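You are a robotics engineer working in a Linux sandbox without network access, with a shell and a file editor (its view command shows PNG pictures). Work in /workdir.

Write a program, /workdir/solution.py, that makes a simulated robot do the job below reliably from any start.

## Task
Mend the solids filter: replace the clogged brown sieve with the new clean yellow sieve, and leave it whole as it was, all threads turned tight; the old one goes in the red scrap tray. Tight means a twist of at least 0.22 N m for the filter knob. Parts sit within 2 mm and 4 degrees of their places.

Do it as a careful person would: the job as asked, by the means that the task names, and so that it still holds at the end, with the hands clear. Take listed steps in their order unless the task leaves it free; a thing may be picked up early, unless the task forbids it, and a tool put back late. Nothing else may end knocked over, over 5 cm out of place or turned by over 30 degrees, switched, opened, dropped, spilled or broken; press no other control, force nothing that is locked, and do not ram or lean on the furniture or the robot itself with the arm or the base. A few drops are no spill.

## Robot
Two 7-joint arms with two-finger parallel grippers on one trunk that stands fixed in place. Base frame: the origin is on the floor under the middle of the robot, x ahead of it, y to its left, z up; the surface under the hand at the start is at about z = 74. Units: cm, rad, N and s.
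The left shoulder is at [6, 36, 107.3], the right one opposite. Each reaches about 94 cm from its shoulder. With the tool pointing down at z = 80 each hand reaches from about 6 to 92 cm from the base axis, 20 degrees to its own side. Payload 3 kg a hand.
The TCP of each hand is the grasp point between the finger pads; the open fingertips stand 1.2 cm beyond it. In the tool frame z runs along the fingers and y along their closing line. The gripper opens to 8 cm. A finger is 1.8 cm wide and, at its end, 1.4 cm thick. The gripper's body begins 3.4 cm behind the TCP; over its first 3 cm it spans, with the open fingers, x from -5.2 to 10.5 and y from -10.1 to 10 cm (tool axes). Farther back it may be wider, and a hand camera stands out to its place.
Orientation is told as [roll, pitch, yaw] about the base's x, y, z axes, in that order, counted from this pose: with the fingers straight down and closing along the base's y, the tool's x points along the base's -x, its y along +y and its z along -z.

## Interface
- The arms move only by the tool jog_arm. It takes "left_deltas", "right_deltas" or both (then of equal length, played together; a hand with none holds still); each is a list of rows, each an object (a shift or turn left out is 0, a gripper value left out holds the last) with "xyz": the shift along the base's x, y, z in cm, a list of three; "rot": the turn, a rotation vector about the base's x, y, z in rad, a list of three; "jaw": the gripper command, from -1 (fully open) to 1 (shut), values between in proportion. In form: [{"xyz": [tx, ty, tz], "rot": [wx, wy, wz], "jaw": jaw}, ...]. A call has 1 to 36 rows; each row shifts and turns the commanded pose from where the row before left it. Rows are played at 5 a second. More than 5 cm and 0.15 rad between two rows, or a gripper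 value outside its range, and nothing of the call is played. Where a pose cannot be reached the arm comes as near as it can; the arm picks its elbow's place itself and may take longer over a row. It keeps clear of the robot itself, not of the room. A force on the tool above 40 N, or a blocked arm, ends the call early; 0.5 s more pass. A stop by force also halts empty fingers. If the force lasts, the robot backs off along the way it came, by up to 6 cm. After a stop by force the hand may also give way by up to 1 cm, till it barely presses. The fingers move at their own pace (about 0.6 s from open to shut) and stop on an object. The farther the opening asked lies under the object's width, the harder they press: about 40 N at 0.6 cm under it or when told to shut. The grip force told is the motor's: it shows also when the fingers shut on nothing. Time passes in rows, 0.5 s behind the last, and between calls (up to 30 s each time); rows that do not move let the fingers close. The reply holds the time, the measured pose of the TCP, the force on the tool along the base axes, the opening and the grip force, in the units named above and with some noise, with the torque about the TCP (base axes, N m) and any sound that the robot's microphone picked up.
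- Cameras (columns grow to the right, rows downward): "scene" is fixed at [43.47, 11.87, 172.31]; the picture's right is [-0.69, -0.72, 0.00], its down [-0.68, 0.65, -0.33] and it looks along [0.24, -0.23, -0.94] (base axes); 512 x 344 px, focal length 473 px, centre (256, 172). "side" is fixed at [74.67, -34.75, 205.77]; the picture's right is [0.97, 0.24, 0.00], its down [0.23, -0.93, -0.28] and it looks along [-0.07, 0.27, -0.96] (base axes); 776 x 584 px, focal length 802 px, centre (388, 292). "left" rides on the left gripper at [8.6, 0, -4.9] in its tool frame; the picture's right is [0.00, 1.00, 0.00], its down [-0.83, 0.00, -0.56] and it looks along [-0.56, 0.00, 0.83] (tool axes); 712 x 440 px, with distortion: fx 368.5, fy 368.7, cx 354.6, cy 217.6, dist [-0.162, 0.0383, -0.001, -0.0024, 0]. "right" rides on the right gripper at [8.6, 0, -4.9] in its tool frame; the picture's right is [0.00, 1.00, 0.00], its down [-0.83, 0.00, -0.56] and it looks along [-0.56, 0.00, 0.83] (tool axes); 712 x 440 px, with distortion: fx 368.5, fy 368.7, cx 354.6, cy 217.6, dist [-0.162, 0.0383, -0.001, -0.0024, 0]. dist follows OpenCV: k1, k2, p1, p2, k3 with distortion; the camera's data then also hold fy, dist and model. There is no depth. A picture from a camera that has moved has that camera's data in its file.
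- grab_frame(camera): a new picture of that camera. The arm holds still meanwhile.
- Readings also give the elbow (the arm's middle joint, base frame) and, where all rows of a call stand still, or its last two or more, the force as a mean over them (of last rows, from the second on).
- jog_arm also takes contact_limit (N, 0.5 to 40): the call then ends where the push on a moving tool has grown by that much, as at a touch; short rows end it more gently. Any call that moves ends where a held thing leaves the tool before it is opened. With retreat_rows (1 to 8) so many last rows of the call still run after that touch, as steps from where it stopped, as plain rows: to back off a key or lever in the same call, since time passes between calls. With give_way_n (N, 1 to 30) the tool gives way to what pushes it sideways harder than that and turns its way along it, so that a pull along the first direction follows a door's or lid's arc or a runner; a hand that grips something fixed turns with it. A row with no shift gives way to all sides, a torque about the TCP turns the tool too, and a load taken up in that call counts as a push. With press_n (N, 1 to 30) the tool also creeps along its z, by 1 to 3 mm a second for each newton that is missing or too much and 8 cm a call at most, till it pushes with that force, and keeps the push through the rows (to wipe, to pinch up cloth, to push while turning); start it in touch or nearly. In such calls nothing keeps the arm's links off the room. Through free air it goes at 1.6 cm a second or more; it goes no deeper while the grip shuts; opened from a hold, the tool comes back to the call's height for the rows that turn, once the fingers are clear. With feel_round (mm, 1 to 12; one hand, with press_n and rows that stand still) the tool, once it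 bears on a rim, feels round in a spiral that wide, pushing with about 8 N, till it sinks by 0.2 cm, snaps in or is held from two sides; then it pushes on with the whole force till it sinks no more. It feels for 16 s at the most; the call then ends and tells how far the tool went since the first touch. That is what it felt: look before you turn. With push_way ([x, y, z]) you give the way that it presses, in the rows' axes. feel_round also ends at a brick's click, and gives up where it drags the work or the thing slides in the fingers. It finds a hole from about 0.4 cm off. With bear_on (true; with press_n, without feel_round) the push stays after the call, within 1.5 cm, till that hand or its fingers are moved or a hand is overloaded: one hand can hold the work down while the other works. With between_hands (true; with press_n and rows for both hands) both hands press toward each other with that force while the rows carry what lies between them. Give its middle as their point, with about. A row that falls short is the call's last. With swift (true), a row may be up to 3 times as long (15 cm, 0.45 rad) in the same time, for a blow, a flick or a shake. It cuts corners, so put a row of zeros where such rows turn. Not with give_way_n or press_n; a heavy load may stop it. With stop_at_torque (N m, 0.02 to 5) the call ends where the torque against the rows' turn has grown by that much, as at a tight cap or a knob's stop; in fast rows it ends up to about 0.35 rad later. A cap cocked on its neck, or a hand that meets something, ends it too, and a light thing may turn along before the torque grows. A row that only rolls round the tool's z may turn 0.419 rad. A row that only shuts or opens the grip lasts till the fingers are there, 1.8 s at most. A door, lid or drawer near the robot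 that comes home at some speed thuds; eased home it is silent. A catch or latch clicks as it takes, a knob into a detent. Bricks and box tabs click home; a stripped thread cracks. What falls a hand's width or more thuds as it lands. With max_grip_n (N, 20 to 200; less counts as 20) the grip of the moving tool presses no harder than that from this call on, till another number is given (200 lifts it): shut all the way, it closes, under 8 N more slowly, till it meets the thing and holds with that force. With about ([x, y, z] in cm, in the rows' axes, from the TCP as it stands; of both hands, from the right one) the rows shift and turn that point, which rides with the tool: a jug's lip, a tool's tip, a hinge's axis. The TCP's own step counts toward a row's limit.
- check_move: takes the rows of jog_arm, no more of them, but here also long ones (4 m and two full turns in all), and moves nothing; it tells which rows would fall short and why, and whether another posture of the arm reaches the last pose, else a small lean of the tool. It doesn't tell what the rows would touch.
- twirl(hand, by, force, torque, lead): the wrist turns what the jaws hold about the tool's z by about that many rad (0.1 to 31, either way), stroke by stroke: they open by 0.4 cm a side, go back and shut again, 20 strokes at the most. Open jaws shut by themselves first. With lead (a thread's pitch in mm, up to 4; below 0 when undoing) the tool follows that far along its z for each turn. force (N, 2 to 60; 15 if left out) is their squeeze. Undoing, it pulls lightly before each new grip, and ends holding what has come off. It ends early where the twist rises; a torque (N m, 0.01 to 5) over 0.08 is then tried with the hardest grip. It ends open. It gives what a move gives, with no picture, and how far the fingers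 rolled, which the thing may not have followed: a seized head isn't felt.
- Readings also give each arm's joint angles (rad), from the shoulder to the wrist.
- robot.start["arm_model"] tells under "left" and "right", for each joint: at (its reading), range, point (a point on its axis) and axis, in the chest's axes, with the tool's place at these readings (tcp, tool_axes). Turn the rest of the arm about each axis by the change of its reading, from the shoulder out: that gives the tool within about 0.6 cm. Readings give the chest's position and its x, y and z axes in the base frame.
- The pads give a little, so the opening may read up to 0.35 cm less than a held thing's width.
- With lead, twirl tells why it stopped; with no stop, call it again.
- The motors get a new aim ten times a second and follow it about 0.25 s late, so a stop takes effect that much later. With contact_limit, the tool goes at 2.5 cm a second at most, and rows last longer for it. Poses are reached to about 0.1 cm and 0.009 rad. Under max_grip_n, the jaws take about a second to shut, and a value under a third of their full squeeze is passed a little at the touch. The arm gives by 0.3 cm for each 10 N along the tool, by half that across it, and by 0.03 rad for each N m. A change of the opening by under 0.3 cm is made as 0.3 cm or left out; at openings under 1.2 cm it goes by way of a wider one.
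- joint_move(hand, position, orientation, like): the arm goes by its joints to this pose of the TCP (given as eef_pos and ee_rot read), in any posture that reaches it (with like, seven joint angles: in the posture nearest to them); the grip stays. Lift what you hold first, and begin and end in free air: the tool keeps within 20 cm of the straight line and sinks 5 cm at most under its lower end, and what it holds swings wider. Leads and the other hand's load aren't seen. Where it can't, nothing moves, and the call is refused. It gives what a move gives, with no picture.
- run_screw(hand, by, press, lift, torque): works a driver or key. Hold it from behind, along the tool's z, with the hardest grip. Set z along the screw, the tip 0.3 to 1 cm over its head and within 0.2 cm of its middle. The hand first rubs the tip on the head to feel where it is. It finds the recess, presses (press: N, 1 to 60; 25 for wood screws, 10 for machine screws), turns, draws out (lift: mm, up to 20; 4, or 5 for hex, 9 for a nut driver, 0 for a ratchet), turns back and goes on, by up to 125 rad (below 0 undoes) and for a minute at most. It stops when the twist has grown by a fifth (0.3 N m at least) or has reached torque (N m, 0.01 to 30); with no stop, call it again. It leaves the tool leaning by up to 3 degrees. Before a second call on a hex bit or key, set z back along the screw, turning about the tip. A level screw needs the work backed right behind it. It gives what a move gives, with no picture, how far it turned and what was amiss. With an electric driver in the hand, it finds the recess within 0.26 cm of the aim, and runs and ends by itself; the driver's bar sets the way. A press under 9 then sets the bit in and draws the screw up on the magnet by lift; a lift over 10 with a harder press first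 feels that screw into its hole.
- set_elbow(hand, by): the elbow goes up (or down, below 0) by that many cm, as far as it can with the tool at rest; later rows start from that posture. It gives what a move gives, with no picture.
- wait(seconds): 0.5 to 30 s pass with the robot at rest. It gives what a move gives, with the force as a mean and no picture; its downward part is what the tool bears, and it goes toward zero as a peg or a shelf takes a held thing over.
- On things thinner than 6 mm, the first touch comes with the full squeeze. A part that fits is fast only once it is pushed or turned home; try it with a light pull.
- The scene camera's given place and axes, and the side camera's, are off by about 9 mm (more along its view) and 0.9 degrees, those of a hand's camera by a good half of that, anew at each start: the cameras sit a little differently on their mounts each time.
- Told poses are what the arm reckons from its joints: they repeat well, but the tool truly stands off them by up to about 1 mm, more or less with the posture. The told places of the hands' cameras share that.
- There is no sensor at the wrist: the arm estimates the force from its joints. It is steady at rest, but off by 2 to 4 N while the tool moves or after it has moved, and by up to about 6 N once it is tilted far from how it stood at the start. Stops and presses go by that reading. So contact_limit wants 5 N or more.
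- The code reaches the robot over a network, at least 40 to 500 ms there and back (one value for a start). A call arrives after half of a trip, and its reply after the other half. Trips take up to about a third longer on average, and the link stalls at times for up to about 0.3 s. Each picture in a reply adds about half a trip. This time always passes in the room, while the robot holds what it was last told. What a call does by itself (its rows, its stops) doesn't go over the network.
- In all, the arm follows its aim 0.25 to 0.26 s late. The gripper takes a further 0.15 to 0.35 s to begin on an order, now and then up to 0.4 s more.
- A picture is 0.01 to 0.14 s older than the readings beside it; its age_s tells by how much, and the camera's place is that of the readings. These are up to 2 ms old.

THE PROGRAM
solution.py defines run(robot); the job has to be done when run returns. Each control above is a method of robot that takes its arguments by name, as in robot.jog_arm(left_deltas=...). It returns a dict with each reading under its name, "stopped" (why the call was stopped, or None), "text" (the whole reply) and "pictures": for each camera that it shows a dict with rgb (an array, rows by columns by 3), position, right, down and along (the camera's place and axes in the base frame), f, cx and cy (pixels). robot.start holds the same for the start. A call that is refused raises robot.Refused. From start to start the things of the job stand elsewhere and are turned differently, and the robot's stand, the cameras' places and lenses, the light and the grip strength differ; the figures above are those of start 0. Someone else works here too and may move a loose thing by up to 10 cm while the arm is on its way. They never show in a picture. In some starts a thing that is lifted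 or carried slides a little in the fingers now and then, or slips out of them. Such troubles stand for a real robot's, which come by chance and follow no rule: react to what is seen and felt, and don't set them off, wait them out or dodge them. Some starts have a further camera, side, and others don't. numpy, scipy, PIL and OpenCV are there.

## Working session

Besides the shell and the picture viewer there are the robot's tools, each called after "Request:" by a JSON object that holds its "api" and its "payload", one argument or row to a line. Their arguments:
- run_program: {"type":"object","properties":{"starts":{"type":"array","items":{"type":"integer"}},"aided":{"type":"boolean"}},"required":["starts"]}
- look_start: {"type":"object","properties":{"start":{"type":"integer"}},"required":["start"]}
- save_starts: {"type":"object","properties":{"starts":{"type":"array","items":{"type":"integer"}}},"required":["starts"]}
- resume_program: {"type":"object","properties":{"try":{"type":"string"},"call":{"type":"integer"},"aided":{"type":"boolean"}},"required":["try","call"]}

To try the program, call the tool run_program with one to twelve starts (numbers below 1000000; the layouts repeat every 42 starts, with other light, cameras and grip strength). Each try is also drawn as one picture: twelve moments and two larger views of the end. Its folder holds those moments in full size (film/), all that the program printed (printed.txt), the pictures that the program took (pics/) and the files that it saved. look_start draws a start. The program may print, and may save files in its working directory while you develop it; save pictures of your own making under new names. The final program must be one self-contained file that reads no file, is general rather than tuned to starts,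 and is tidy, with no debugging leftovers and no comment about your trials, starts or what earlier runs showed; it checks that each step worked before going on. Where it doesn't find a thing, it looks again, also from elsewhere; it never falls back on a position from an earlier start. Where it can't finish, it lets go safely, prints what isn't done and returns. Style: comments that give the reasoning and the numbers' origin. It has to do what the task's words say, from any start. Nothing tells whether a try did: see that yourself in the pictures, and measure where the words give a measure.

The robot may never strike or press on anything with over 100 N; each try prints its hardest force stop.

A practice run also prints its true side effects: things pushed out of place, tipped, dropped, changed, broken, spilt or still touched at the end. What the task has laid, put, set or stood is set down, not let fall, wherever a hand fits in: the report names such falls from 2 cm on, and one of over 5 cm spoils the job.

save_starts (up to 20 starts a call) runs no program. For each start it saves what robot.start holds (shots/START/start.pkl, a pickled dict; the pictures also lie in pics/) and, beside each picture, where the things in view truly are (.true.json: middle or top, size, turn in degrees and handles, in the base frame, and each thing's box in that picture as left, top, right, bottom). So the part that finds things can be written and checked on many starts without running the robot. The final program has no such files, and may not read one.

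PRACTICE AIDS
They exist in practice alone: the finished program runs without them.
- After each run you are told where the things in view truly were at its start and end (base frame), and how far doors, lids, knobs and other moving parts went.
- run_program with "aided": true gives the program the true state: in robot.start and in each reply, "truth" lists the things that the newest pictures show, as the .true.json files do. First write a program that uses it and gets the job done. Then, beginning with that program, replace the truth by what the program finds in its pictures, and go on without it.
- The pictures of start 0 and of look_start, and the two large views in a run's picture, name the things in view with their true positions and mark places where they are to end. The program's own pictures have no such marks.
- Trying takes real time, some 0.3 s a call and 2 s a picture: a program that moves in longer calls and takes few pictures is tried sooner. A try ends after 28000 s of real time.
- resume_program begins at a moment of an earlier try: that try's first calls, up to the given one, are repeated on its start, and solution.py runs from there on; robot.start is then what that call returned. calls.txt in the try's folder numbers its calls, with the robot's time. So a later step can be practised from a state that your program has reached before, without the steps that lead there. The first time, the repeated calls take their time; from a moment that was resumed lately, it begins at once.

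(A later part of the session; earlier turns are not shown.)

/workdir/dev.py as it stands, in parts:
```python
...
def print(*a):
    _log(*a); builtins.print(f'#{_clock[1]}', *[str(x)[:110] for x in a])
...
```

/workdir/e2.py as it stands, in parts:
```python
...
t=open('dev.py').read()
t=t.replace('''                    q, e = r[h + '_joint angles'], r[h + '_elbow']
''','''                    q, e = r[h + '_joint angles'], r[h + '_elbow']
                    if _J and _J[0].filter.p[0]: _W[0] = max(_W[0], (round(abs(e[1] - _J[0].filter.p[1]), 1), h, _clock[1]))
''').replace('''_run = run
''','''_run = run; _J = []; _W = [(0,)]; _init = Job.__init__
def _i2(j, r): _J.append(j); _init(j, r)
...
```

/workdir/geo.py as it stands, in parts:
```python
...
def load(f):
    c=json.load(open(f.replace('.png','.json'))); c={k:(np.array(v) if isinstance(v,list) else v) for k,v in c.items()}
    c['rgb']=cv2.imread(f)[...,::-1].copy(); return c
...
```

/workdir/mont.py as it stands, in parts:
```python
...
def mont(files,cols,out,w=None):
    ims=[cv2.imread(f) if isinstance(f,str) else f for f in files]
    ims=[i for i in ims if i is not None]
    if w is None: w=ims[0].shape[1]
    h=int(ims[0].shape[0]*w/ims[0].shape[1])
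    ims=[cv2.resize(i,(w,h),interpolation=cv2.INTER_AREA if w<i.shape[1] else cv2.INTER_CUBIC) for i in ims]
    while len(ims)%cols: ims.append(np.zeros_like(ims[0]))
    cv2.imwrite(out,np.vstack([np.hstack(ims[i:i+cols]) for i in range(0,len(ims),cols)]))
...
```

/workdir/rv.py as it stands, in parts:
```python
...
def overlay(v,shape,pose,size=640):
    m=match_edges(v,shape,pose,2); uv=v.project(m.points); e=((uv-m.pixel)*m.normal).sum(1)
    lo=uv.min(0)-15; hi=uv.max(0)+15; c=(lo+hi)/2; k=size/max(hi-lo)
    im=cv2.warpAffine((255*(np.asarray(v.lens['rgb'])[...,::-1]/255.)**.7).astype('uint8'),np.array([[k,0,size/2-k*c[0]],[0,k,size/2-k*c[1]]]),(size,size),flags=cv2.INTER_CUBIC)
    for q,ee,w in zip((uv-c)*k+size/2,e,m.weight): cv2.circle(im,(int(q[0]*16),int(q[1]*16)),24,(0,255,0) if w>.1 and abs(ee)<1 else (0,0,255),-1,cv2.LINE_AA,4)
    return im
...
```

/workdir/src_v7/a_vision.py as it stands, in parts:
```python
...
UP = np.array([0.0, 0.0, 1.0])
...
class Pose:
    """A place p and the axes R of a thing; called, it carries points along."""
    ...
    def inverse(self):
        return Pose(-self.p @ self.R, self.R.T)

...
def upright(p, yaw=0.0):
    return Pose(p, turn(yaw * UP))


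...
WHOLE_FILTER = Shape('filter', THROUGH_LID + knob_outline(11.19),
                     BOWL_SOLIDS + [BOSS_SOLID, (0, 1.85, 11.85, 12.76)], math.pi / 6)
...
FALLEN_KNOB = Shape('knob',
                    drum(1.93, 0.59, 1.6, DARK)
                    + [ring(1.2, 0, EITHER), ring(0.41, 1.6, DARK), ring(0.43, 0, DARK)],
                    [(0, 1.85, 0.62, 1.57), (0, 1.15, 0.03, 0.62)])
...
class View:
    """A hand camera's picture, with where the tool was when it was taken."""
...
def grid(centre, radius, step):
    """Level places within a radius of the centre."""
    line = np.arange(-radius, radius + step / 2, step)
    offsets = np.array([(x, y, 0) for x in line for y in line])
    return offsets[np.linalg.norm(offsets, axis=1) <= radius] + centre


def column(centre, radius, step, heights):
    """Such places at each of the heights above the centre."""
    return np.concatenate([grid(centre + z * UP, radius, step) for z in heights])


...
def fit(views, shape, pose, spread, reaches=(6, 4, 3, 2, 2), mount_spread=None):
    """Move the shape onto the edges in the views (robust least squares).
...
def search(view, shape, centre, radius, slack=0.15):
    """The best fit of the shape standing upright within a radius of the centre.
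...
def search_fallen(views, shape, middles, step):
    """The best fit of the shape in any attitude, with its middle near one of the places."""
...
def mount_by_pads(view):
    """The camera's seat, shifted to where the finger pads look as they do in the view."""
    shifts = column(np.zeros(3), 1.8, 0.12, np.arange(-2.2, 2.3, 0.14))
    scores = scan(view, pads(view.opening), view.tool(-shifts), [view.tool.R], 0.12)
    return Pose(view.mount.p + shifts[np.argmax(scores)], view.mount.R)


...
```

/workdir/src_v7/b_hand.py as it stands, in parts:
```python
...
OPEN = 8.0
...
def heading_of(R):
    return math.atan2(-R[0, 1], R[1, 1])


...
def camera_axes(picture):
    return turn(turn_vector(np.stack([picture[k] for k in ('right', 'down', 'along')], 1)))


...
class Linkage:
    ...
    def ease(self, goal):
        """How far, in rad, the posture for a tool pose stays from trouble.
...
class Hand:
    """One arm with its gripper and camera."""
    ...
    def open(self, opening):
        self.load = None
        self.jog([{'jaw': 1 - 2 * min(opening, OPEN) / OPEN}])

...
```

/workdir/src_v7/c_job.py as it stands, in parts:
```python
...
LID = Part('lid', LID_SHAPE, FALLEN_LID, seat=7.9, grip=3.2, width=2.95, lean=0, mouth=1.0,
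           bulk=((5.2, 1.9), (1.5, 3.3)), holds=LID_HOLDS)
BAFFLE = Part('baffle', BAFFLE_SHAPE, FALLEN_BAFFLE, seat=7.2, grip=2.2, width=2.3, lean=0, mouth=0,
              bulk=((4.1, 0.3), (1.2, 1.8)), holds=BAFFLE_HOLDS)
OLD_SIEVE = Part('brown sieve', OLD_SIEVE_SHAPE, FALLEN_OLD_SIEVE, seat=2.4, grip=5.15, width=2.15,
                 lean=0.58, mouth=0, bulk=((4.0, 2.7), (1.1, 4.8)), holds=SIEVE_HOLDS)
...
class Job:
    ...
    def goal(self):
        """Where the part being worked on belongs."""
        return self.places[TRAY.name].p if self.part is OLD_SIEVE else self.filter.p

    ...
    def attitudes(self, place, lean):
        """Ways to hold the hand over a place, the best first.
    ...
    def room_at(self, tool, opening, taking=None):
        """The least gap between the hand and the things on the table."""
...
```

```bash
cd /workdir && cat dev.py; echo ------; cat mont.py; echo ------; cat rv.py; echo -----; cat rs.py; echo -----; cat mkres.py; echo ----; cat src/d_drop.py; echo; cat lib.py | head -60; cat runs/040_start1050/pics/172_right.json; sed -n 80,160p runs/040_start1050/calls.txt | tr '\n' ';'
```

```text
# ======== development logging (not part of the final program) ========
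import pickle, time, functools
np.set_printoptions(precision=3, suppress=True, linewidth=200)
_H = {}
def _fmt(v):
    if isinstance(v, Pose): return f'<{v.p.round(2)} y{v.yaw:.3f} t{v.tilt:.3f}>'
    if isinstance(v, Fit): return f'{_fmt(v.pose)} s{v.support:.2f}'
    if isinstance(v, (Part, Shape, Hand)): return v.name
    if isinstance(v, View): return f'view{getattr(v, "n", "")}'
    if isinstance(v, float): return f'{v:.2f}'
    if isinstance(v, np.ndarray): return str(v.round(2)).replace('\n', '') if v.size < 10 else f'{len(v)}x{v.mean(0).round(1)}'
    if isinstance(v, Job): return ''
    if isinstance(v, (list, tuple)): return '[' + ','.join(_fmt(x) for x in v) + ']'
    return str(v)[:150]
_depth = [0]; _clock = [0, 0]
import builtins
def _log(*a):
    with open('log.txt', 'a') as f: builtins.print(f'{_clock[0]:6.1f} #{_clock[1]:<4d}' + ' ' * _depth[0], *a, file=f)
def print(*a):
    _log(*a); builtins.print(f'#{_clock[1]}', *[str(x)[:110] for x in a])
def _trace(owner, name, enter=True, extra=None):
    f = getattr(owner, name, None) if owner else globals().get(name)
    if f is None: return
    @functools.wraps(f)
    def g(*a, **k):
        if enter: _log('>', name, *map(_fmt, a[1:] if owner else a))
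        _depth[0] += 1
        try: r = f(*a, **k)
        finally: _depth[0] -= 1
        if not enter: _log(name, *map(_fmt, a[1:] if owner else a), '->', _fmt(r), extra(*a) if extra else '')
        return r
    if owner: setattr(owner, name, g)
    else: globals()[name] = g
def _state(h, *a):
    r = h.reading; n = h.name
    return f"| at {r[n + '_eef_pos']} {r[n + '_ee_rot']} F{r[n + '_ft_force']} T{r[n + '_wrist_torque']} w{r[n + '_grip_width']}"
for _n in 'survey calibrate sight_filter locate take_loose take_off_rod draw_off park scrap thread_on fit_on unscrew tighten retire find_again back_off leave locate_fallen take_anyhow hand_over'.split(): _trace(Job, _n)
_say = print
for _n in 'seated close_on stand_down follows_pull find_in inspect'.split(): _trace(Job, _n, False)
for _n in 'line_up feel shut press swing_to'.split(): _trace(Hand, _n, False, _state)
for _n in 'search is_bare search_fallen'.split(): _trace(None, _n, False)
_trace(Job, 'see_past_load', False, lambda j: (lambda h: f'grasp {h.load.grasp.p.round(3)} part {_fmt(h.pose @ h.load.grasp)} up {(h.pose @ h.load.grasp).R[:2, 2]} s{_last[-3:]}')(j.hand))
_last = [0]; _fit = fit
def fit(*a, **k):
    r = _fit(*a, **k); _last.append(round(float(r.support), 2))
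    if len(a) > 5: _log('calib', _fmt(r), len(a[0]), a[0][0].mount.p)
    return r
_reaches = Hand.reaches
def _r2(h, *a):
    r = _reaches(h, *a)
    if not r: _log('unreachable', h.name, _fmt(a[0]), heading_of(a[0].R), _txt[0][:200])
    return r
Hand.reaches = _r2
_look = Hand.look; _txt = ['']
def _l2(h):
    v = _look(h); v.n = _clock[1]
    with open('views.pkl', 'ab') as f: pickle.dump((v.n, h.name, v.tool.p, v.tool.R, v.opening, v.mount.p, v.mount.R, h.load and (h.load.part.name, h.load.grasp.p, h.load.grasp.R)), f)
    return v
Hand.look = _l2
class _Spy:
    def __init__(s, robot): s._r = robot; s.start = robot.start; s.Refused = robot.Refused; s._seen = {}
    def __getattr__(s, name):
        f = getattr(s._r, name)
        def g(**k):
            _clock[1] += 1
            try: r = f(**k)
            except s.Refused as e: _log('!! refused', name, str(e)[:80], k.get('position')); raise
            _clock[0] = r.get('clock', _clock[0]); _txt[0] = r['text']
            known = ('clock', 'left_', 'right_', 'chest', 'left joints', 'right joints')
            if name not in ('check_move', 'grab_frame'):
                odd = [l for l in r['text'].split('\n') if not l.startswith(known) and 'changed by as much as was asked' not in l and not l.startswith(('hardest press', 'stops so far'))]
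                if odd: _log('!!', name, odd)
            if name in ('jog_arm', 'twirl', 'joint_move', 'set_elbow'):
                for h in ('left', 'right'):
                    q, e = r[h + '_joint angles'], r[h + '_elbow']
                    if _J and _J[0].filter.p[0]: _W[0] = max(_W[0], (round(abs(e[1] - _J[0].filter.p[1]), 1), h, _clock[1]))
                    if (q[5] < .25 or abs(q[4]) > 1.7 or abs(e[1]) > 43 or abs(q[2]) > .8) and s._seen.get(h) != round(q[4], 1): _log('POSTURE', h, q, e, r[h + '_eef_pos'])
                    s._seen[h] = round(q[4], 1)
            if name == 'grab_frame':
                for t in r.get('truth', []):
                    now = (t.get('centre'), t.get('yaw'), t.get('tilt'))
                    if s._seen.get(t['name']) != now and now[0] and t['name'] not in ('leaflet', 'work board'): _log('   TRUE', t['name'], *now)
                    s._seen[t['name']] = now
            return r
        return g
_run = run; _J = []; _W = [(0,)]; _init = Job.__init__
def _i2(j, r): _J.append(j); _init(j, r)
Job.__init__ = _i2
def run(robot):
    t0 = time.time(); _run(_Spy(robot)); print('real s', round(time.time() - t0), 'sim s', _clock[0], 'elbow', _W[0])
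------
import cv2,sys,numpy as np
def mont(files,cols,out,w=None):
    ims=[cv2.imread(f) if isinstance(f,str) else f for f in files]
    ims=[i for i in ims if i is not None]
    if w is None: w=ims[0].shape[1]
    h=int(ims[0].shape[0]*w/ims[0].shape[1])
    ims=[cv2.resize(i,(w,h),interpolation=cv2.INTER_AREA if w<i.shape[1] else cv2.INTER_CUBIC) for i in ims]
    while len(ims)%cols: ims.append(np.zeros_like(ims[0]))
    cv2.imwrite(out,np.vstack([np.hstack(ims[i:i+cols]) for i in range(0,len(ims),cols)]))
if __name__=='__main__':
    mont(sys.argv[4:],int(sys.argv[2]),sys.argv[1],int(sys.argv[3]) or None)
------
import sys,glob,pickle,re,os
exec(''.join(open(f'/workdir/src/{n}.py').read() for n in ('a_vision','b_hand','c_job')))
from geo import load
from mont import mont
np.set_printoptions(precision=3,suppress=True,linewidth=200)
def rdir(r):
    a, _, b = str(r).partition('/'); return glob.glob(f'/workdir/runs/{int(a):03d}_start{b or "*"}')[0]
def index(r):
    d=rdir(r); L=[]; f=open(d+'/views.pkl','rb')
    while True:
        try: L.append(pickle.load(f))
        except EOFError: break
    import json
    fs=[(int(os.path.basename(x).split('_')[0]),x,np.array(json.load(open(x[:-4]+'.json'))['position'])) for x in glob.glob(d+'/pics/*.png') if re.search(r'\d_(left|right).png',x)]
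    out={}; fs.sort(key=lambda f:f[0]); last=0
    for l in L:
        p=l[2]+l[3]@np.array([8.6,0,-4.9])
        c=[f for f in fs if l[1] in os.path.basename(f[1]) and np.linalg.norm(f[2]-p)<.7 and f[0]>last]
        if c: out[l[0]]=(l,c[0][1]); last=c[0][0]
    return out
import functools; index=functools.lru_cache(None)(index)
def getview(r,n):
    l,f=index(r)[n]; v=View(load(f),Pose(l[2],l[3]),l[4],Pose(l[5],l[6])); v.load=l[7]; v.file=f; return v
def overlay(v,shape,pose,size=640):
    m=match_edges(v,shape,pose,2); uv=v.project(m.points); e=((uv-m.pixel)*m.normal).sum(1)
    lo=uv.min(0)-15; hi=uv.max(0)+15; c=(lo+hi)/2; k=size/max(hi-lo)
    im=cv2.warpAffine((255*(np.asarray(v.lens['rgb'])[...,::-1]/255.)**.7).astype('uint8'),np.array([[k,0,size/2-k*c[0]],[0,k,size/2-k*c[1]]]),(size,size),flags=cv2.INTER_CUBIC)
    for q,ee,w in zip((uv-c)*k+size/2,e,m.weight): cv2.circle(im,(int(q[0]*16),int(q[1]*16)),24,(0,255,0) if w>.1 and abs(ee)<1 else (0,0,255),-1,cv2.LINE_AA,4)
    return im
if __name__=='__main__':
    ims=[]
    for a in sys.argv[1:]:
        if ':' in a: r,a=a.split(':')
        im=cv2.imread(index(r)[int(a)][1]); cv2.putText(im,f'{r}:{a}',(5,20),0,.7,(255,0,255),2); ims.append(im)
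    mont(ims,min(3,len(ims)),'/workdir/v/a.png',660)
-----
import sys,glob,re
run=int(sys.argv[1]); only=sys.argv[2:]
for d in sorted(glob.glob(f'/workdir/runs/{run:03d}_*'),key=lambda d:int(d.split('start')[1])):
    s=d.split('start')[1]
    if only and s not in only: continue
    print('==',s); true={}; last=None; part=None
    for l in open(d+'/log.txt'):
        n=re.search(r'#(\d+)',l); n=n[1] if n else ''
        m=re.search(r'TRUE (.*?) (\[.*\]) (\S+) (\S+)',l)
        if m: true[m[1]]=(m[2],m[4]); continue
        out=None
        if 'Setback' in l or 'While' in l: out=l[l.index('#'):].split(None,1)[1].strip()[:100]
        m=re.search(r'> locate_fallen (.*)',l)
        if m: part=m[1].strip()
        if re.search(r' inspect ',l):
            t=next((v for k,v in true.items() if part in k),None); r=l.split('->')[1].strip(); mm=re.search(r' t([\d.]+)>',r)
            out=f'  {part}: {r.split(" y")[0]} tilt {float(mm[1])*57.3:.0f} {sup} true {t}' if mm else f'  miss {l.split("inspect")[1].split("->")[0]} {sup} true {t}'
        m=re.search(r'search_fallen.* (s[\d.]+) *$',l)
        if m: sup=m[1]
        if re.search(r'> (take_anyhow|hand_over)',l): out='  '+l.split('>')[1].split()[0]
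        if out and out!=last: print(' ',n,out)
        if out: last=out
-----
"""mkres.py run call partname 'filter xyz' stack -> head of an experiment that resumes there"""
import sys,pickle,numpy as np
from rv import *
def head(r,n,fp,stack):
    l,f=index(r)[n]; s=int(rdir(r).split('start')[1]); st=pickle.load(open(f'/workdir/shots/{s%42}/start.pkl','rb'))
    name=l[1]; a=st['arm_model'][name]
    class Rb: start=st
    h=Hand(Rb,name); L=lambda v: np.asarray(v).tolist()
    part={'lid':'LID','baffle':'BAFFLE','knob':'KNOB','yellow sieve':'NEW_SIEVE','brown sieve':'OLD_SIEVE'}[l[7][0]]
    return f'''

def run(robot):
    J = Job.__new__(Job)
    h = Hand.__new__(Hand); h.robot, h.name, h.reading = robot, '{name}', robot.start
    h.shoulder = np.array({L(h.shoulder)}); h.wrist_range = np.array({L(h.wrist_range)}); h.wrist_sense = {h.wrist_sense}
    h.mount = Pose({L(l[5])}, np.array({L(l[6])})); h.told_axes = np.array({L(h.told_axes)})
    h.load = Load({part}, h.opening, Pose({L(l[7][1])}, np.array({L(l[7][2])})))
    J.filter = Pose({fp}); J.places = {{}}; J.home_yaw = {{}}; J.restack({stack})
'''
----

# ======== practice only: let parts fall on the way, to exercise the recovery ========
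_MODE = 'MODE'
_travel = Job.travel; _D = {}
def _dropping(self, goal, opening=None):
    h = self.hand
    if not _D:
        _D['rng'] = rng = np.random.default_rng(int(self.robot.start['pictures']['left']['rgb'].sum()))
        _D['todo'] = {n: int(rng.integers(2)) if 'sieve' not in n else 0 for n in rng.choice(['knob', 'lid', 'baffle', 'brown sieve', 'yellow sieve'], COUNT, replace=False)}
    rng, todo = _D['rng'], _D['todo']
    part = h.load and h.load.part
    if part and not h.load.askew and part.name in todo and apart(h.pose.p, goal.p) > 10:
        going_back = apart(goal.p, self.filter.p) < 3
        if 'sieve' in part.name or todo[part.name] == going_back:
            del todo[part.name]
            here = h.pose; t = rng.uniform(0.03, 0.97); safe = self.board + ROD_TOP + 1.5 + part.grip
            if here.p[2] < safe - .5: h.go(raised(here, safe - here.p[2]))
            end = raised(goal, max(safe - goal.p[2], 0))
            if rng.uniform() < float(_MODE):
                spot = self.filter.p + (rng.uniform(-24, -17), rng.uniform(-8, 8), 19)
                _travel(self, Pose(spot, attitude(0)))
                z = np.array([0, -h.side * math.cos(.85), math.sin(.85)])
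                R0 = turn(swing_between(-UP, z)) @ FINGERS_DOWN
                R0 = max((R0 @ turn(k * math.pi / 4 * UP) @ turn((0, part.lean, 0)).T for k in range(8)), key=lambda R: h.arm.ease(Pose(spot + 8 * UP, R)) + (R[2, 0] < -.3))
                h.swing_to(Pose(spot + 8 * UP, R0)); h.load = None; h.open(8)
                h.jog([{'rot': (np.cross(h.pose.R[:, 2], -UP) * .14).tolist()}] * 7); h.swing_to(Pose(spot + 8 * UP, attitude(0)))
            else:
                rows = h.rows_to(end); k = min(int(t * len(rows)), len(rows) - 1)
                rows[max(k - 1, 0)]['jaw'] = 1 - 2 * (part.width + 1) / 8; h.load = None
                h.jog(rows[:k + 2])
            raise Setback(f'PRACTICE DROP of the {part.name}')
    return _travel(self, goal, opening)
Job.travel = _dropping

import numpy as np, cv2, math
from scipy.spatial.transform import Rotation as Rot
R0=np.diag([-1.,1.,-1.])
class Arm:
    def __init__(s,robot,hand):
        s.r=robot; s.h=hand; s.last=robot.start; s.jaw=-1.
    def upd(s,rep):
        s.last=rep; return rep
    @property
    def pos(s): return np.array(s.last[s.h+'_eef_pos'],float)
    @property
    def rot(s): return Rot.from_euler('xyz',s.last[s.h+'_ee_rot'])
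    @property
    def width(s): return s.last[s.h+'_grip_width']
    def jog(s,rows,**k):
        return s.upd(s.r.jog_arm(**{s.h+'_deltas':rows},**k))
    def go(s,p,rpy=None,step=4.5,jaw=None,**k):
        d=np.array(p,float)-s.pos
        w=np.zeros(3) if rpy is None else (Rot.from_euler('xyz',rpy)*s.rot.inv()).as_rotvec()
        n=max(1,math.ceil(np.linalg.norm(d)/step),math.ceil(np.linalg.norm(w)/.14))
        rows=[{'xyz':(d/n).tolist(),'rot':(w/n).tolist()} for i in range(n)]
        if jaw is not None: rows[0]['jaw']=jaw
        while rows:
            rep=s.jog(rows[:36],**k); rows=rows[36:]
            if rep['stopped']: print('STOP',rep['stopped']); break
        return rep
    def grip(s,jaw,**k): return s.jog([{'jaw':jaw}],**k)
    def pic(s,cam=None): return s.r.grab_frame(camera=cam or s.h)
    def show(s,tag=''):
        l=s.last;h=s.h
        print(tag,'t',l['clock'],'pos',l[h+'_eef_pos'],'rot',l[h+'_ee_rot'],'F',l[h+'_ft_force'],'T',l[h+'_wrist_torque'],'w',l[h+'_grip_width'],l[h+'_grasp_force'],'stop',l['stopped'])
def T(robot,name):
    for t in robot.start['truth']:
        if t['name']==name: return t
def tr(rep,*names):
    for t in rep.get('truth',[]):
        if any(n in t['name'] for n in names): print('   truth',t['name'],t.get('centre'),t.get('yaw'),t.get('tilt'))
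def jw(w): return 1-w/4
def roll(A,ang,jaw=None,**k):
    n=math.ceil(abs(ang)/.41); ax=-(A.rot.as_matrix()@R0)[:,2]
    rows=[{'rot':(ax*ang/n).tolist()} for i in range(n)]
    if jaw is not None: rows=[{'jaw':jaw}]+rows
    return A.jog(rows,**k)
{"position": [57.13, 0.35, 96.91], "right": [-0.4496, -0.8932, 0.0004], "down": [-0.8931, 0.4495, 0.0172], "along": [-0.0156, 0.0074, -0.9999], "f": 368.5, "cx": 354.6, "cy": 217.6, "fy": 368.7, "dist": [-0.162, 0.0383, -0.001, -0.0024, 0], "model": "radial", "age_s": 0.085}80 104.0 s jog_arm;81 107.2 s jog_arm;82 108.1 s jog_arm;83 109.9 s jog_arm;84 113.0 s jog_arm;85 114.4 s jog_arm;86 117.5 s jog_arm;87 118.5 s jog_arm;88 120.0 s jog_arm;89 123.2 s jog_arm;90 124.5 s jog_arm;91 127.7 s jog_arm;92 128.7 s jog_arm;93 129.8 s jog_arm;94 131.4 s jog_arm;95 134.5 s jog_arm;96 136.0 s jog_arm;97 139.2 s jog_arm;98 140.1 s jog_arm;99 141.3 s jog_arm;100 142.8 s jog_arm;101 146.0 s jog_arm;102 147.4 s jog_arm;103 150.5 s jog_arm;104 151.5 s jog_arm;105 152.6 s jog_arm;106 154.2 s jog_arm;107 157.3 s jog_arm;108 158.7 s jog_arm;109 162.0 s jog_arm;110 162.9 s jog_arm;111 164.5 s jog_arm;112 167.7 s jog_arm;113 168.8 s jog_arm;114 172.0 s jog_arm;115 172.9 s jog_arm;116 174.1 s jog_arm;117 175.8 s jog_arm;118 179.0 s jog_arm;119 180.3 s jog_arm;120 183.5 s jog_arm;121 184.4 s jog_arm;122 186.2 s jog_arm;123 189.5 s jog_arm;124 191.2 s jog_arm;125 192.7 s jog_arm;126 194.3 s jog_arm;127 194.6 s check_move;128 200.1 s jog_arm;129 201.4 s jog_arm;130 201.8 s check_move;131 204.6 s joint_move;132 206.2 s jog_arm;133 207.5 s wait;134 207.7 s grab_frame;135 223.1 s check_move;136 223.7 s check_move;137 224.0 s check_move;138 225.2 s jog_arm;139 227.1 s joint_move;140 228.2 s jog_arm;141 229.5 s wait;142 229.7 s grab_frame;143 245.9 s check_move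;144 247.0 s jog_arm;145 248.3 s wait;146 248.5 s grab_frame;147 248.9 s check_move;148 250.1 s jog_arm;149 253.6 s joint_move;150 254.6 s jog_arm;151 255.8 s wait;152 256.1 s grab_frame;153 256.5 s check_move;154 257.4 s jog_arm;155 259.6 s joint_move;156 260.8 s jog_arm;157 262.0 s wait;158 262.3 s grab_frame;159 276.1 s check_move;160 277.8 s jog_arm;
```

```bash
cd /workdir && python3 - <<'E'
import glob, cv2, numpy as np
fs = sorted(glob.glob('runs/040_start1050/pics/*.png'))
fs = [f for f in fs if int(f.split('/')[-1][:3])>=163][:12]
ims=[]
for f in fs:
    im=cv2.imread(f); im=cv2.resize(im,(534,330)); cv2.putText(im,f.split('/')[-1],(5,20),0,0.6,(0,255,255),2); ims.append(im)
M=np.vstack([np.hstack(ims[i:i+3]) for i in range(0,12,3)])
cv2.imwrite('v/m1050.png',M)
E
```

```text
(no output)
```

View /workdir/v/m1050.png

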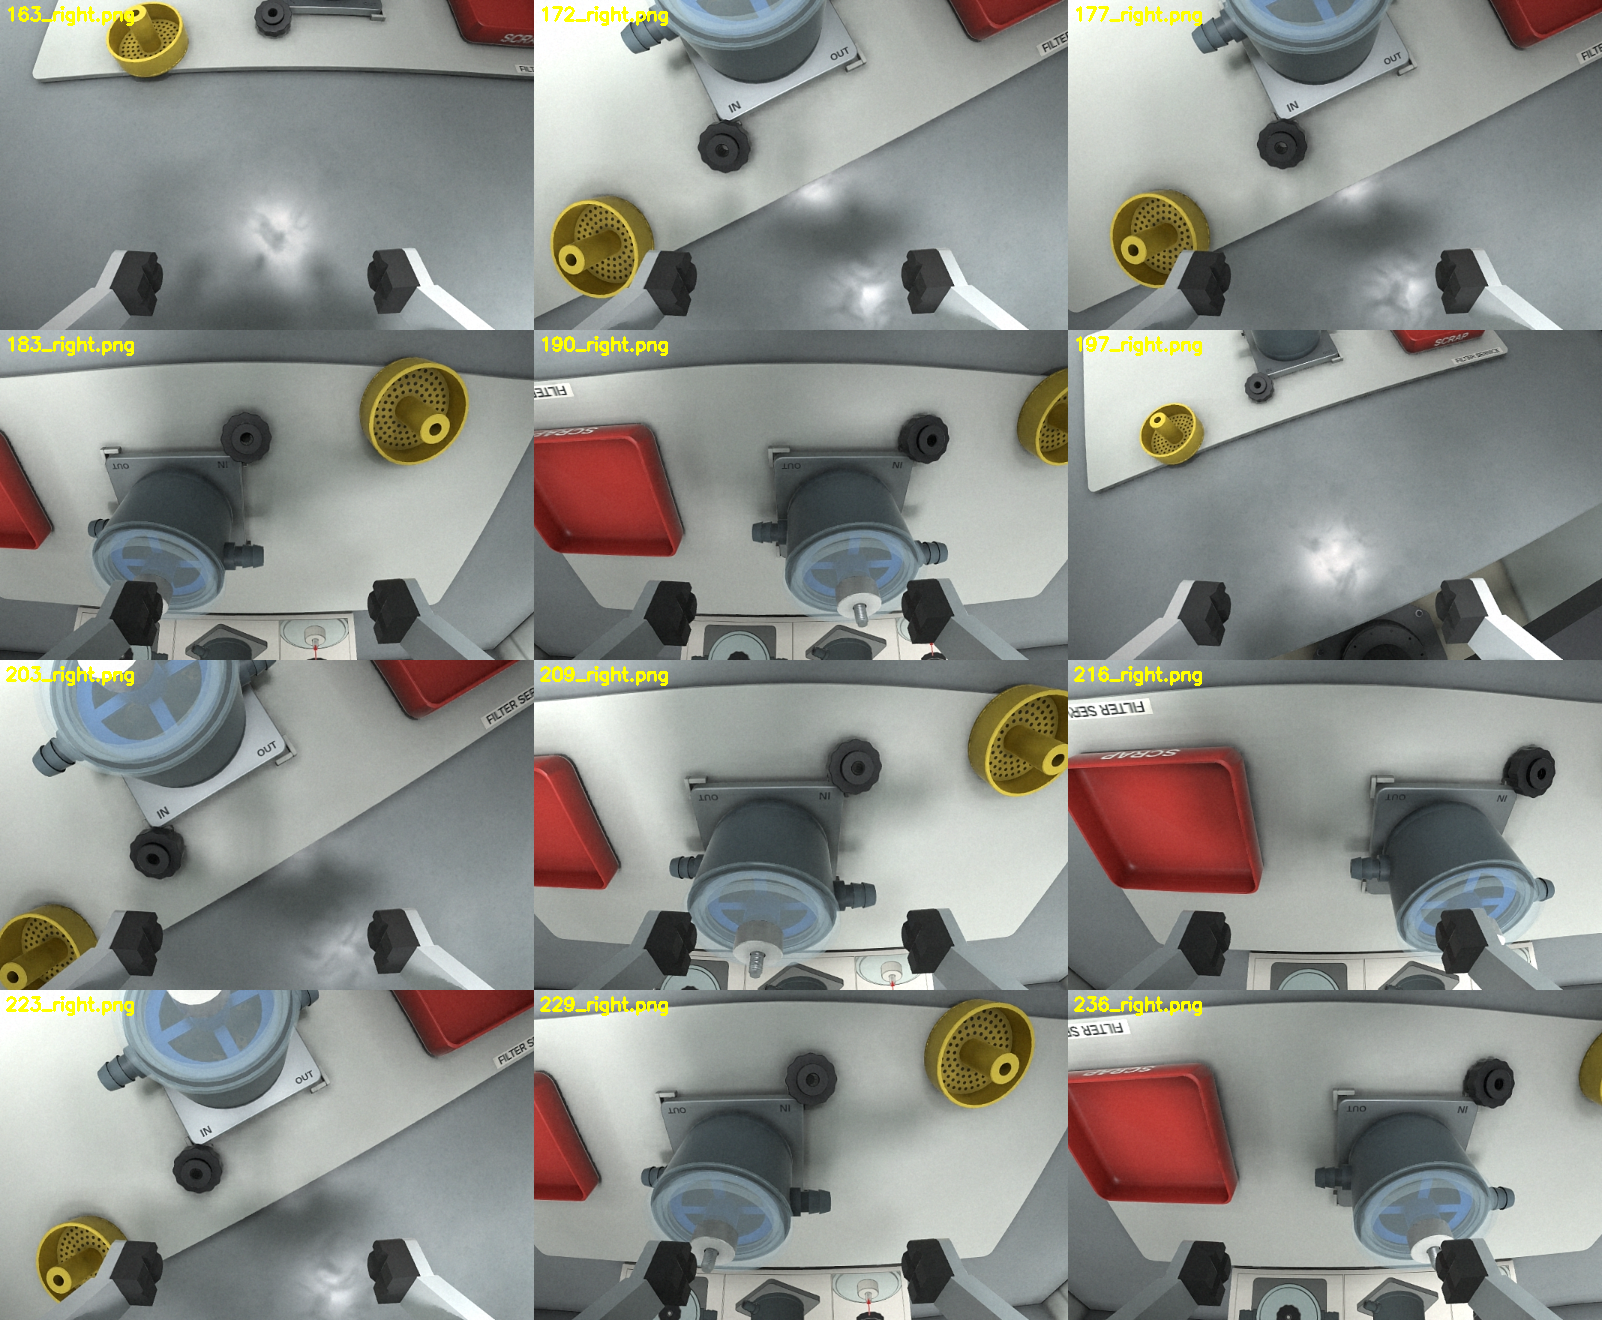

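```bash
cd /workdir && cat geo.py | head -20; cat > t40.py <<'E'
from rv import *
import json
D='runs/040_start1050/pics/'
def raw(n,name): return load(f'{D}{n:03d}_{name}.png')
def told(pic): return Pose(pic['position'],camera_axes(pic))
# told seat of the camera in the tool
a=np.array([[0,1,0],[-.83,0,-.56],[-.56,0,.83]]).T
st=pickle.load(open('shots/0/start.pkl','rb'))
class Rb: start=st
h=Hand(Rb,'right'); TM=h.pose.inverse()@told(st['pictures']['right'])
def view(n,name,mount=None):
    p=raw(n,name); return View(p,told(p)@TM.inverse(),8.0,mount or TM)
def calib(name,ns):
    v=view(0,name); m=mount_by_pads(v)
    vs=[view(n,name,m) for n in ns]
    f=search(vs[-1],WHOLE_FILTER,np.array([68.1,-1.5,75.]),4,.5)
    f=fit(vs,WHOLE_FILTER,f.pose,(1,1,1,0,0,.2),(12,9,6,4,3,2,2),(.3,.3,.3,.02,.02,.02))
    print('calib',name,f.pose.p,f.support); return vs[0].mount,f.pose
M,F=calib('right',[49,55,61,67,73,79]); ML,_=calib('left',[9,15,21,27,33,39])
if __name__=='__main__':
    ims=[]
    for ns in ([177,183,190],[203,209,216],[223,229,236]):
        vs=[view(n,'right',M) for n in ns]
        middles=column(np.array([60.5,5,76.4]),1.6,.3,np.arange(-2.7,2.8,.3))
        pose,s=search_fallen(vs,FALLEN_KNOB,middles,.3)
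        print(ns,pose.p,'axis',pose.R[:,2],'tilt',pose.tilt,'support',s,'low',pose(FALLEN_KNOB.at)[:,2].min())
        for v in vs:
            ims.append(overlay(v,FALLEN_KNOB,pose,400)); print('   single',fit([v],FALLEN_KNOB,pose,(.01,.01,.01,0,0,0),(2,)).support)
    mont(ims,3,'v/a.png',400)
E
python3 t40.py
```

```text
import numpy as np, cv2, json
def load(f):
    c=json.load(open(f.replace('.png','.json'))); c={k:(np.array(v) if isinstance(v,list) else v) for k,v in c.items()}
    c['rgb']=cv2.imread(f)[...,::-1].copy(); return c
def proj(c,P):
    P=np.asarray(P,float)-c['position']
    z=P@c['along']; x=P@c['right']/z; y=P@c['down']/z
    if 'dist' in c:
        k1,k2,p1,p2,k3=c['dist']; r2=x*x+y*y; g=1+r2*(k1+r2*(k2+r2*k3))
        x,y=x*g+2*p1*x*y+p2*(r2+2*x*x),y*g+p1*(r2+2*y*y)+2*p2*x*y
    return np.stack([c['f']*x+c['cx'],c.get('fy',c['f'])*y+c['cy']],-1)
def ortho(c,z,x0,x1,y0,y1,s):
    X,Y=np.meshgrid(np.arange(x1,x0,-1/s),np.arange(y1,y0,-1/s),indexing='ij')
    uv=proj(c,np.stack([X,Y,np.full_like(X,z)],-1)).astype(np.float32)
    return cv2.remap(c['rgb'],uv[...,0],uv[...,1],cv2.INTER_LINEAR)
calib right [68.001 -1.569 74.981] 0.8017045454545455
calib left [68.078 -1.577 74.939] 0.82212086659065
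[177, 183, 190] [60.091  5.048 77.118] axis [ 0.338 -0.118 -0.934] tilt 2.775442907223486 support 0.6485507246376812 low 74.9338120739165
   single 0.6304347826086957
   single 0.5652173913043478
   single 0.7717391304347826
[203, 209, 216] [60.079  5.004 77.159] axis [ 0.33  -0.096 -0.939] tilt 2.79083416005527 support 0.6666666666666666 low 74.99378602854918
   single 0.7717391304347826
   single 0.5217391304347826
   single 0.7065217391304348
[223, 229, 236] [60.131  5.067 77.022] axis [ 0.326 -0.107 -0.939] tilt 2.791337612414882 support 0.6231884057971014 low 74.85704088085623
   single 0.7282608695652174
   single 0.4891304347826087
   single 0.6956521739130435
```

View /workdir/v/a.png

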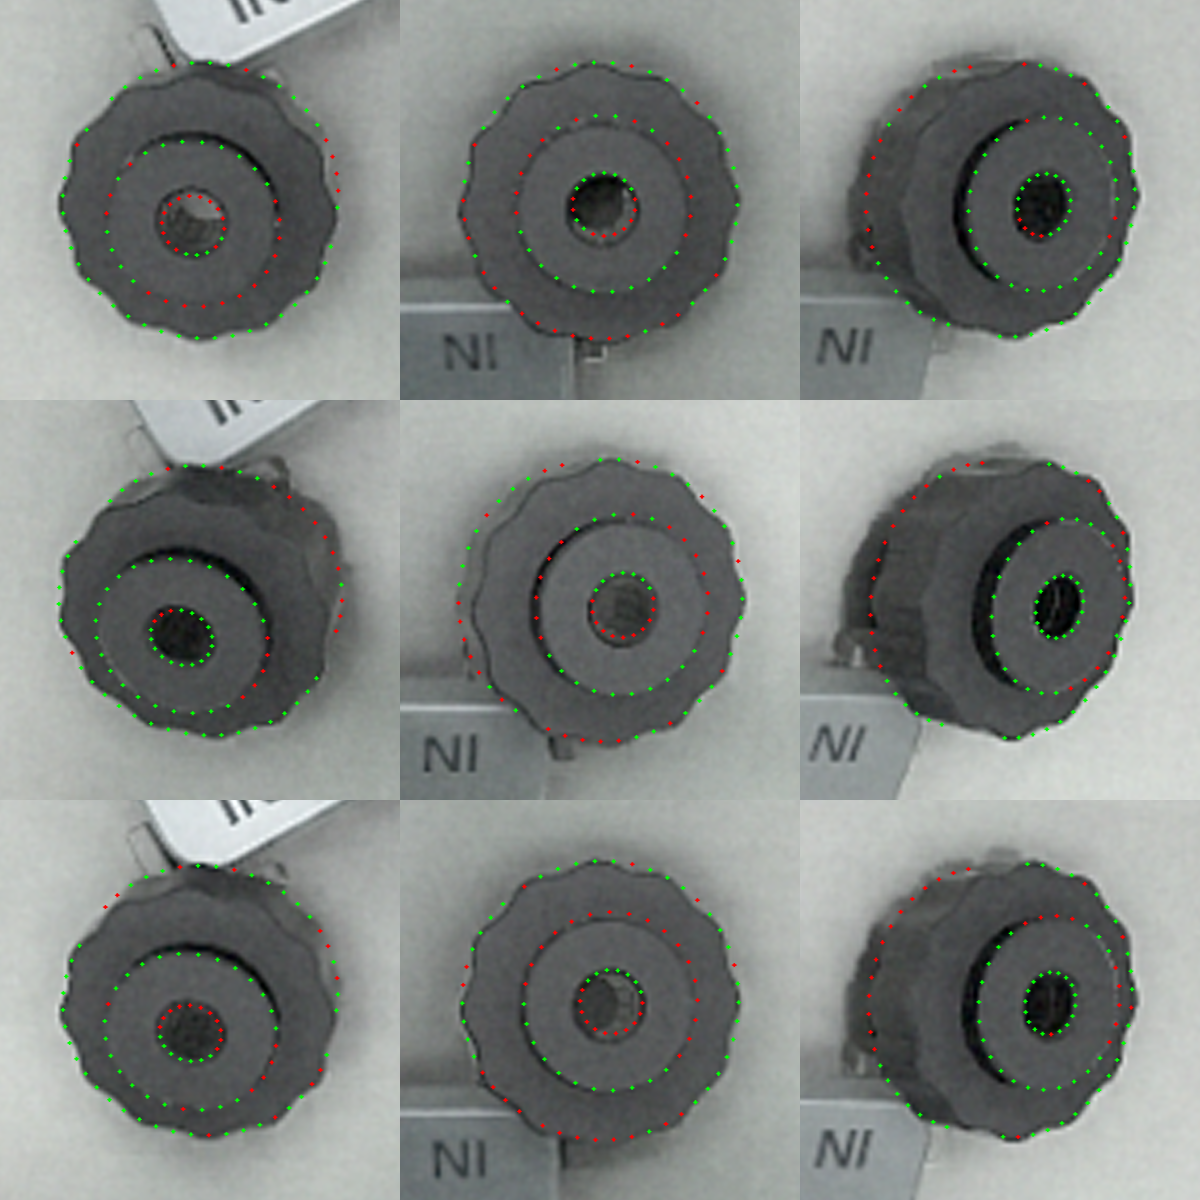

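```bash
cd /workdir && cat > t41.py <<'E'
from t40 import *
def target(v,d): return v.tool.p - v.tool.R@(0.45*max(d-14,0),0,-d)
board=F.p[2]
for n,d in ((163,19),(172,28),(172,19),(197,28),(197,19)):
    v=view(n,'right',M); print(n,d,'target',target(v,d))
for ns in ([177,183,190],[203,209,216],[223,229,236]):
    vs=[view(n,'right',M) for n in ns]
    middle=target(vs[0],14); print(ns,'middle',middle,target(vs[1],14),target(vs[2],14))
    middles=column(middle,1.6,.3,np.arange(-2.7,2.8,.3))
    pose,s=search_fallen(vs,FALLEN_KNOB,middles,.3)
    print('   ',pose.p,'axis',pose.R[:,2],'tilt',pose.tilt,'support',s,'low',pose(FALLEN_KNOB.at)[:,2].min())
import glob
for f in sorted(glob.glob(D+'*.png')):
    b=os.path.basename(f); n=int(b[:3]); name=b[4:-4]
    if n>236:
        v=view(n,name,M if name=='right' else ML); print(b,'t14',target(v,14).round(1),'t28',target(v,28).round(1))
E
python3 t41.py
```

```text
calib right [68.001 -1.569 74.981] 0.8017045454545455
calib left [68.078 -1.577 74.939] 0.82212086659065
163 19 target [49.354  5.975 74.749]
172 28 target [62.015 -2.222 61.088]
172 19 target [60.626 -1.523 70.834]
197 28 target [48.963 -1.534 74.703]
197 19 target [44.737  0.027 83.484]
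[177, 183, 190] middle [60.428  0.421 77.397] [60.67   6.481 77.542] [60.627 -5.402 77.45 ]
    [62.466  0.267 75.686] axis [-0.89   0.005 -0.456] tilt 2.043886433978258 support 0.4715447154471545 low 73.23938690366394
[203, 209, 216] middle [61.167 -5.029 75.615] [61.499  1.001 75.779] [ 61.468 -10.887  75.748]
    [59.985 -4.121 76.735] axis [0.893 0.014 0.45 ] tilt 1.1045038957879345 support 0.4166666666666667 low 75.2778854410242
[223, 229, 236] middle [62.032 -2.128 77.511] [62.133  4.09  77.635] [62.122 -7.97  77.634]
    [63.548 -1.218 74.573] axis [-0.939 -0.019 -0.344] tilt 1.9215629851190976 support 0.43621399176954734 low 72.21322179772473
245_left.png t14 [47.7 16.6 89.9] t28 [49.1 18.4 74.7]
251_left.png t14 [61.3 16.6 75.9] t28 [62.7 18.6 60.7]
257_left.png t14 [61.4 22.8 76. ] t28 [67.7 22.8 62. ]
263_left.png t14 [61.5 10.9 76. ] t28 [67.8 10.9 62. ]
270_left.png t14 [54.2 17.4 77.9] t28 [55.6 19.3 62.7]
276_left.png t14 [54.3 23.5 77.9] t28 [60.5 23.5 63.9]
282_left.png t14 [54.3 11.5 78. ] t28 [60.5 11.6 64. ]
291_right.png t14 [61.8 -0.5 90.1] t28 [63.9 -1.7 74.9]
296_right.png t14 [64.3 -0.  75.6] t28 [66.6 -1.1 60.5]
302_right.png t14 [64.5  6.  75.7] t28 [70.8  6.  61.7]
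308_right.png t14 [64.3 -6.2 75.7] t28 [66.2 -7.5 60.5]
315_right.png t14 [66.3  2.1 86.4] t28 [68.5  1.  71.2]
320_right.png t14 [66.5  8.3 86.4] t28 [72.8  8.4 72.4]
325_right.png t14 [66.6 -3.8 86.4] t28 [72.9 -3.8 72.4]
331_right.png t14 [67.7 -4.1 77.4] t28 [69.7 -5.3 62.3]
337_right.png t14 [67.8  2.  77.5] t28 [74.1  2.1 63.5]
343_right.png t14 [ 67.9 -10.   77.5] t28 [ 74.2 -10.   63.5]
352_left.png t14 [34.  16.4 89.9] t28 [35.2 18.5 74.7]
357_left.png t14 [28.9 12.6 75.6] t28 [30.1 14.7 60.4]
364_left.png t14 [28.9 18.6 75.5] t28 [29.2 21.  60.4]
370_left.png t14 [28.9  6.7 75.6] t28 [35.2  6.8 61.7]
377_left.png t14 [34.8  7.6 77.3] t28 [36.9  8.8 62.2]
383_left.png t14 [35.  13.8 77.4] t28 [41.3 13.8 63.4]
389_left.png t14 [35.   1.8 77.4] t28 [41.3  1.8 63.4]
396_left.png t14 [62.4 16.8 89.9] t28 [64.2 18.5 74.7]
401_left.png t14 [57.6 20.9 74.6] t28 [58.8 22.9 59.5]
407_left.png t14 [57.7 27.  74.7] t28 [64.  27.  60.6]
413_left.png t14 [57.7 15.1 74.7] t28 [63.9 15.1 60.7]
420_left.png t14 [60.1 19.  77.6] t28 [61.4 21.  62.5]
426_left.png t14 [60.1 25.2 77.6] t28 [66.4 25.1 63.6]
432_left.png t14 [60.1 13.1 77.7] t28 [66.3 13.1 63.6]
441_right.png t14 [ 47.5 -19.5  90. ] t28 [ 48.8 -21.5  74.8]
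446_right.png t14 [ 58.6 -28.7  76.3] t28 [ 59.6 -30.9  61.1]
452_right.png t14 [ 58.8 -22.7  76.3] t28 [ 65.1 -22.7  62.3]
458_right.png t14 [ 58.9 -34.8  76.3] t28 [ 65.2 -34.8  62.3]
465_right.png t14 [ 58.7 -20.4  77.9] t28 [ 60.  -22.4  62.7]
471_right.png t14 [ 58.8 -14.4  77.9] t28 [ 65.1 -14.3  63.9]
477_right.png t14 [ 58.8 -26.3  77.9] t28 [ 65.1 -26.4  63.9]
485_left.png t14 [48.6 34.1 90. ] t28 [49.2 36.5 74.8]
491_left.png t14 [59.7 33.2 75.6] t28 [60.5 35.6 60.4]
497_left.png t14 [59.6 39.4 75.6] t28 [65.9 39.5 61.6]
503_left.png t14 [59.7 27.2 75.6] t28 [66.  27.2 61.7]
510_left.png t14 [55.7 30.6 77.3] t28 [56.5 32.9 62.2]
516_left.png t14 [55.6 36.8 77.5] t28 [61.9 36.8 63.5]
522_left.png t14 [55.8 24.8 77.5] t28 [62.1 24.8 63.5]
530_right.png t14 [77.  -0.3 90. ] t28 [79.  -1.6 74.8]
536_right.png t14 [72.8  4.6 75.3] t28 [79.   4.7 61.3]
542_right.png t14 [72.9 -7.5 75.3] t28 [79.2 -7.5 61.3]
548_right.png t14 [71.7  1.6 86.3] t28 [73.8  0.4 71.1]
553_right.png t14 [71.8  7.6 86.3] t28 [74.   6.6 71.1]
558_right.png t14 [72.  -4.2 86.3] t28 [78.2 -4.2 72.3]
564_right.png t14 [86.7 -2.6 78. ] t28 [89.2 -2.2 62.8]
570_right.png t14 [86.6 -8.6 77.9] t28 [88.9 -9.1 62.7]
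576_right.png t14 [86.  -2.2 83. ] t28 [91.5 -6.5 69.4]
582_right.png t14 [87.  -8.2 77. ] t28 [88.9 -9.8 61.9]
588_right.png t14 [ 87.  -14.   76.9] t28 [ 88.7 -15.7  61.8]
```

```bash
cd /workdir && cat > t42.py <<'E'
from t40 import *
def target(v,d): return v.tool.p - v.tool.R@(0.45*max(d-14,0),0,-d)
J=Job(Rb); J.filter=F; J.hand=J.hands[1]; J.stack=[OLD_SIEVE,BAFFLE,LID]
J.places={'yellow sieve':Pose((58.2,18.1,75)),'scrap tray':upright((65.6,-25,75))}
v=view(163,'right',M); t=target(v,19); t[2]=J.board
g=search_fallen([v],FALLEN_KNOB,grid(t+.8*UP,13,.3),.3); print('glimpse',g.pose(.8*UP),g.support,'heading',heading_of(v.tool.R),v.tool.p)
print('172 aimed at',target(view(172,'right',M),14))
middle=g.pose(.8*UP)
for h in J.hands:
  J.hand=h
  for y,l0 in ((0,.58),(6,0),(-6,0)):
    for lean in (l0,.58,.9):
        tg=middle+(0,y,0); R=J.attitudes(tg,lean)[0]; goal=Pose(tg+R@(0,0,-14),R)
        print(h.name,y,lean,'goal',goal.p.round(1),'head %.2f'%heading_of(R),'room %.2f'%J.room_at(goal,OPEN),'ease %.2f'%J.ease(h,goal),'arm %.2f'%h.arm.ease(goal))
E
python3 t42.py; cat runs/040_start1057/printed.txt; grep -n -i -E "force|stop" runs/040_start1057/calls.txt | head; ls runs/040_start1057/pics | grep png | tr '\n' ' '; tail -45 runs/040_start1057/calls.txt | tr '\n' ';'
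```

```text
calib right [68.001 -1.569 74.981] 0.8017045454545455
calib left [68.078 -1.577 74.939] 0.82212086659065
glimpse [59.985  4.964 76.41 ] 0.6 heading 3.128773452303258 [35.884  6.153 88.336]
172 aimed at [59.854 -1.135 76.248]
left 0 0.58 goal [53.3  1.2 88.1] head -2.62 room 5.55 ease 0.67 arm 0.67
left 0 0.58 goal [53.3  1.2 88.1] head -2.62 room 5.55 ease 0.67 arm 0.67
left 0 0.9 goal [50.5 -0.5 85.1] head -2.62 room 7.66 ease 0.93 arm 0.93
left 6 0 goal [60.  11.  90.4] head -0.00 room 4.78 ease 0.74 arm 0.74
left 6 0.58 goal [55.   5.1 88.1] head -2.28 room 3.53 ease 0.84 arm 0.84
left 6 0.9 goal [51.   4.7 85.1] head -2.54 room 7.43 ease 0.92 arm 0.92
left -6 0 goal [60.  -1.  90.4] head -0.00 room 4.33 ease 0.83 arm 0.83
left -6 0.58 goal [53.  -4.3 88.1] head -2.70 room 7.86 ease 0.69 arm 0.69
left -6 0.9 goal [50.1 -5.7 85.1] head -2.70 room 6.82 ease -1.00 arm 0.93
right 0 0.58 goal [52.9  7.9 88.1] head 2.75 room 6.82 ease -1.00 arm 0.71
right 0 0.58 goal [52.9  7.9 88.1] head 2.75 room 6.82 ease -1.00 arm 0.71
right 0 0.9 goal [49.8  9.1 85.1] head 2.75 room 5.59 ease -1.00 arm 0.93
right 6 0 goal [60.  11.  90.4] head -0.00 room 4.78 ease 0.96 arm 0.96
right 6 0.58 goal [52.7 13.4 88.1] head 2.82 room 6.82 ease -1.00 arm 0.74
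right 6 0.9 goal [59.2  0.  85.1] head -1.65 room -1.22 ease 0.73 arm 0.73
right -6 0 goal [60.  -1.  90.4] head -0.00 room 4.33 ease 0.81 arm 0.81
right -6 0.58 goal [53.1  2.4 88.1] head 2.68 room 7.86 ease 0.69 arm 0.69
right -6 0.9 goal [50.2  3.9 85.1] head 2.68 room 6.60 ease -1.00 arm 0.93
The filter is mended.
000_left.png 000_right.png 000_scene.png 000_side.png 009_left.png 015_left.png 020_left.png 030_right.png 036_right.png 042_right.png 048_right.png 054_right.png 059_right.png 067_right.png 138_right.png 142_right.png 154_right.png 176_right.png 180_right.png 192_right.png 216_right.png 219_right.png 231_right.png 237_right.png 270_right.png 282_right.png 289_right.png 294_right.png 304_right.png 318_right.png 324_right.png 328_right.png 338_right.png 352_right.png 358_right.png 362_right.png 372_right.png 383_right.png 389_right.png 394_right.png 404_right.png 409_right.png 412_right.png 420_right.png 424_right.png 443_right.png 352 495.0 s jog_arm;353 496.2 s jog_arm;354 497.5 s jog_arm;355 499.2 s jog_arm;356 500.2 s jog_arm;357 501.4 s wait;358 501.5 s grab_frame;359 502.7 s jog_arm;360 503.7 s jog_arm;361 506.1 s jog_arm;362 507.2 s wait;363 507.4 s grab_frame;364 509.3 s jog_arm;365 510.4 s wait;366 510.6 s grab_frame;367 516.6 s jog_arm;368 517.8 s jog_arm;369 519.1 s jog_arm;370 519.3 s check_move;371 520.7 s jog_arm;372 521.8 s wait;373 521.9 s grab_frame;374 522.6 s check_move;375 523.5 s jog_arm;376 524.6 s wait;377 524.7 s grab_frame;378 526.8 s jog_arm;379 527.6 s jog_arm;380 529.3 s jog_arm;381 595.0 s twirl;382 595.9 s jog_arm;383 660.5 s twirl;384 661.4 s jog_arm;385 662.5 s jog_arm;386 700.4 s twirl;387 701.3 s jog_arm;388 714.0 s twirl;389 715.2 s jog_arm;390 715.4 s check_move;391 716.5 s jog_arm;392 717.6 s wait;393 717.8 s grab_frame;394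 719.4 s jog_arm;395 723.4 s joint_move;396 724.4 s jog_arm;
```

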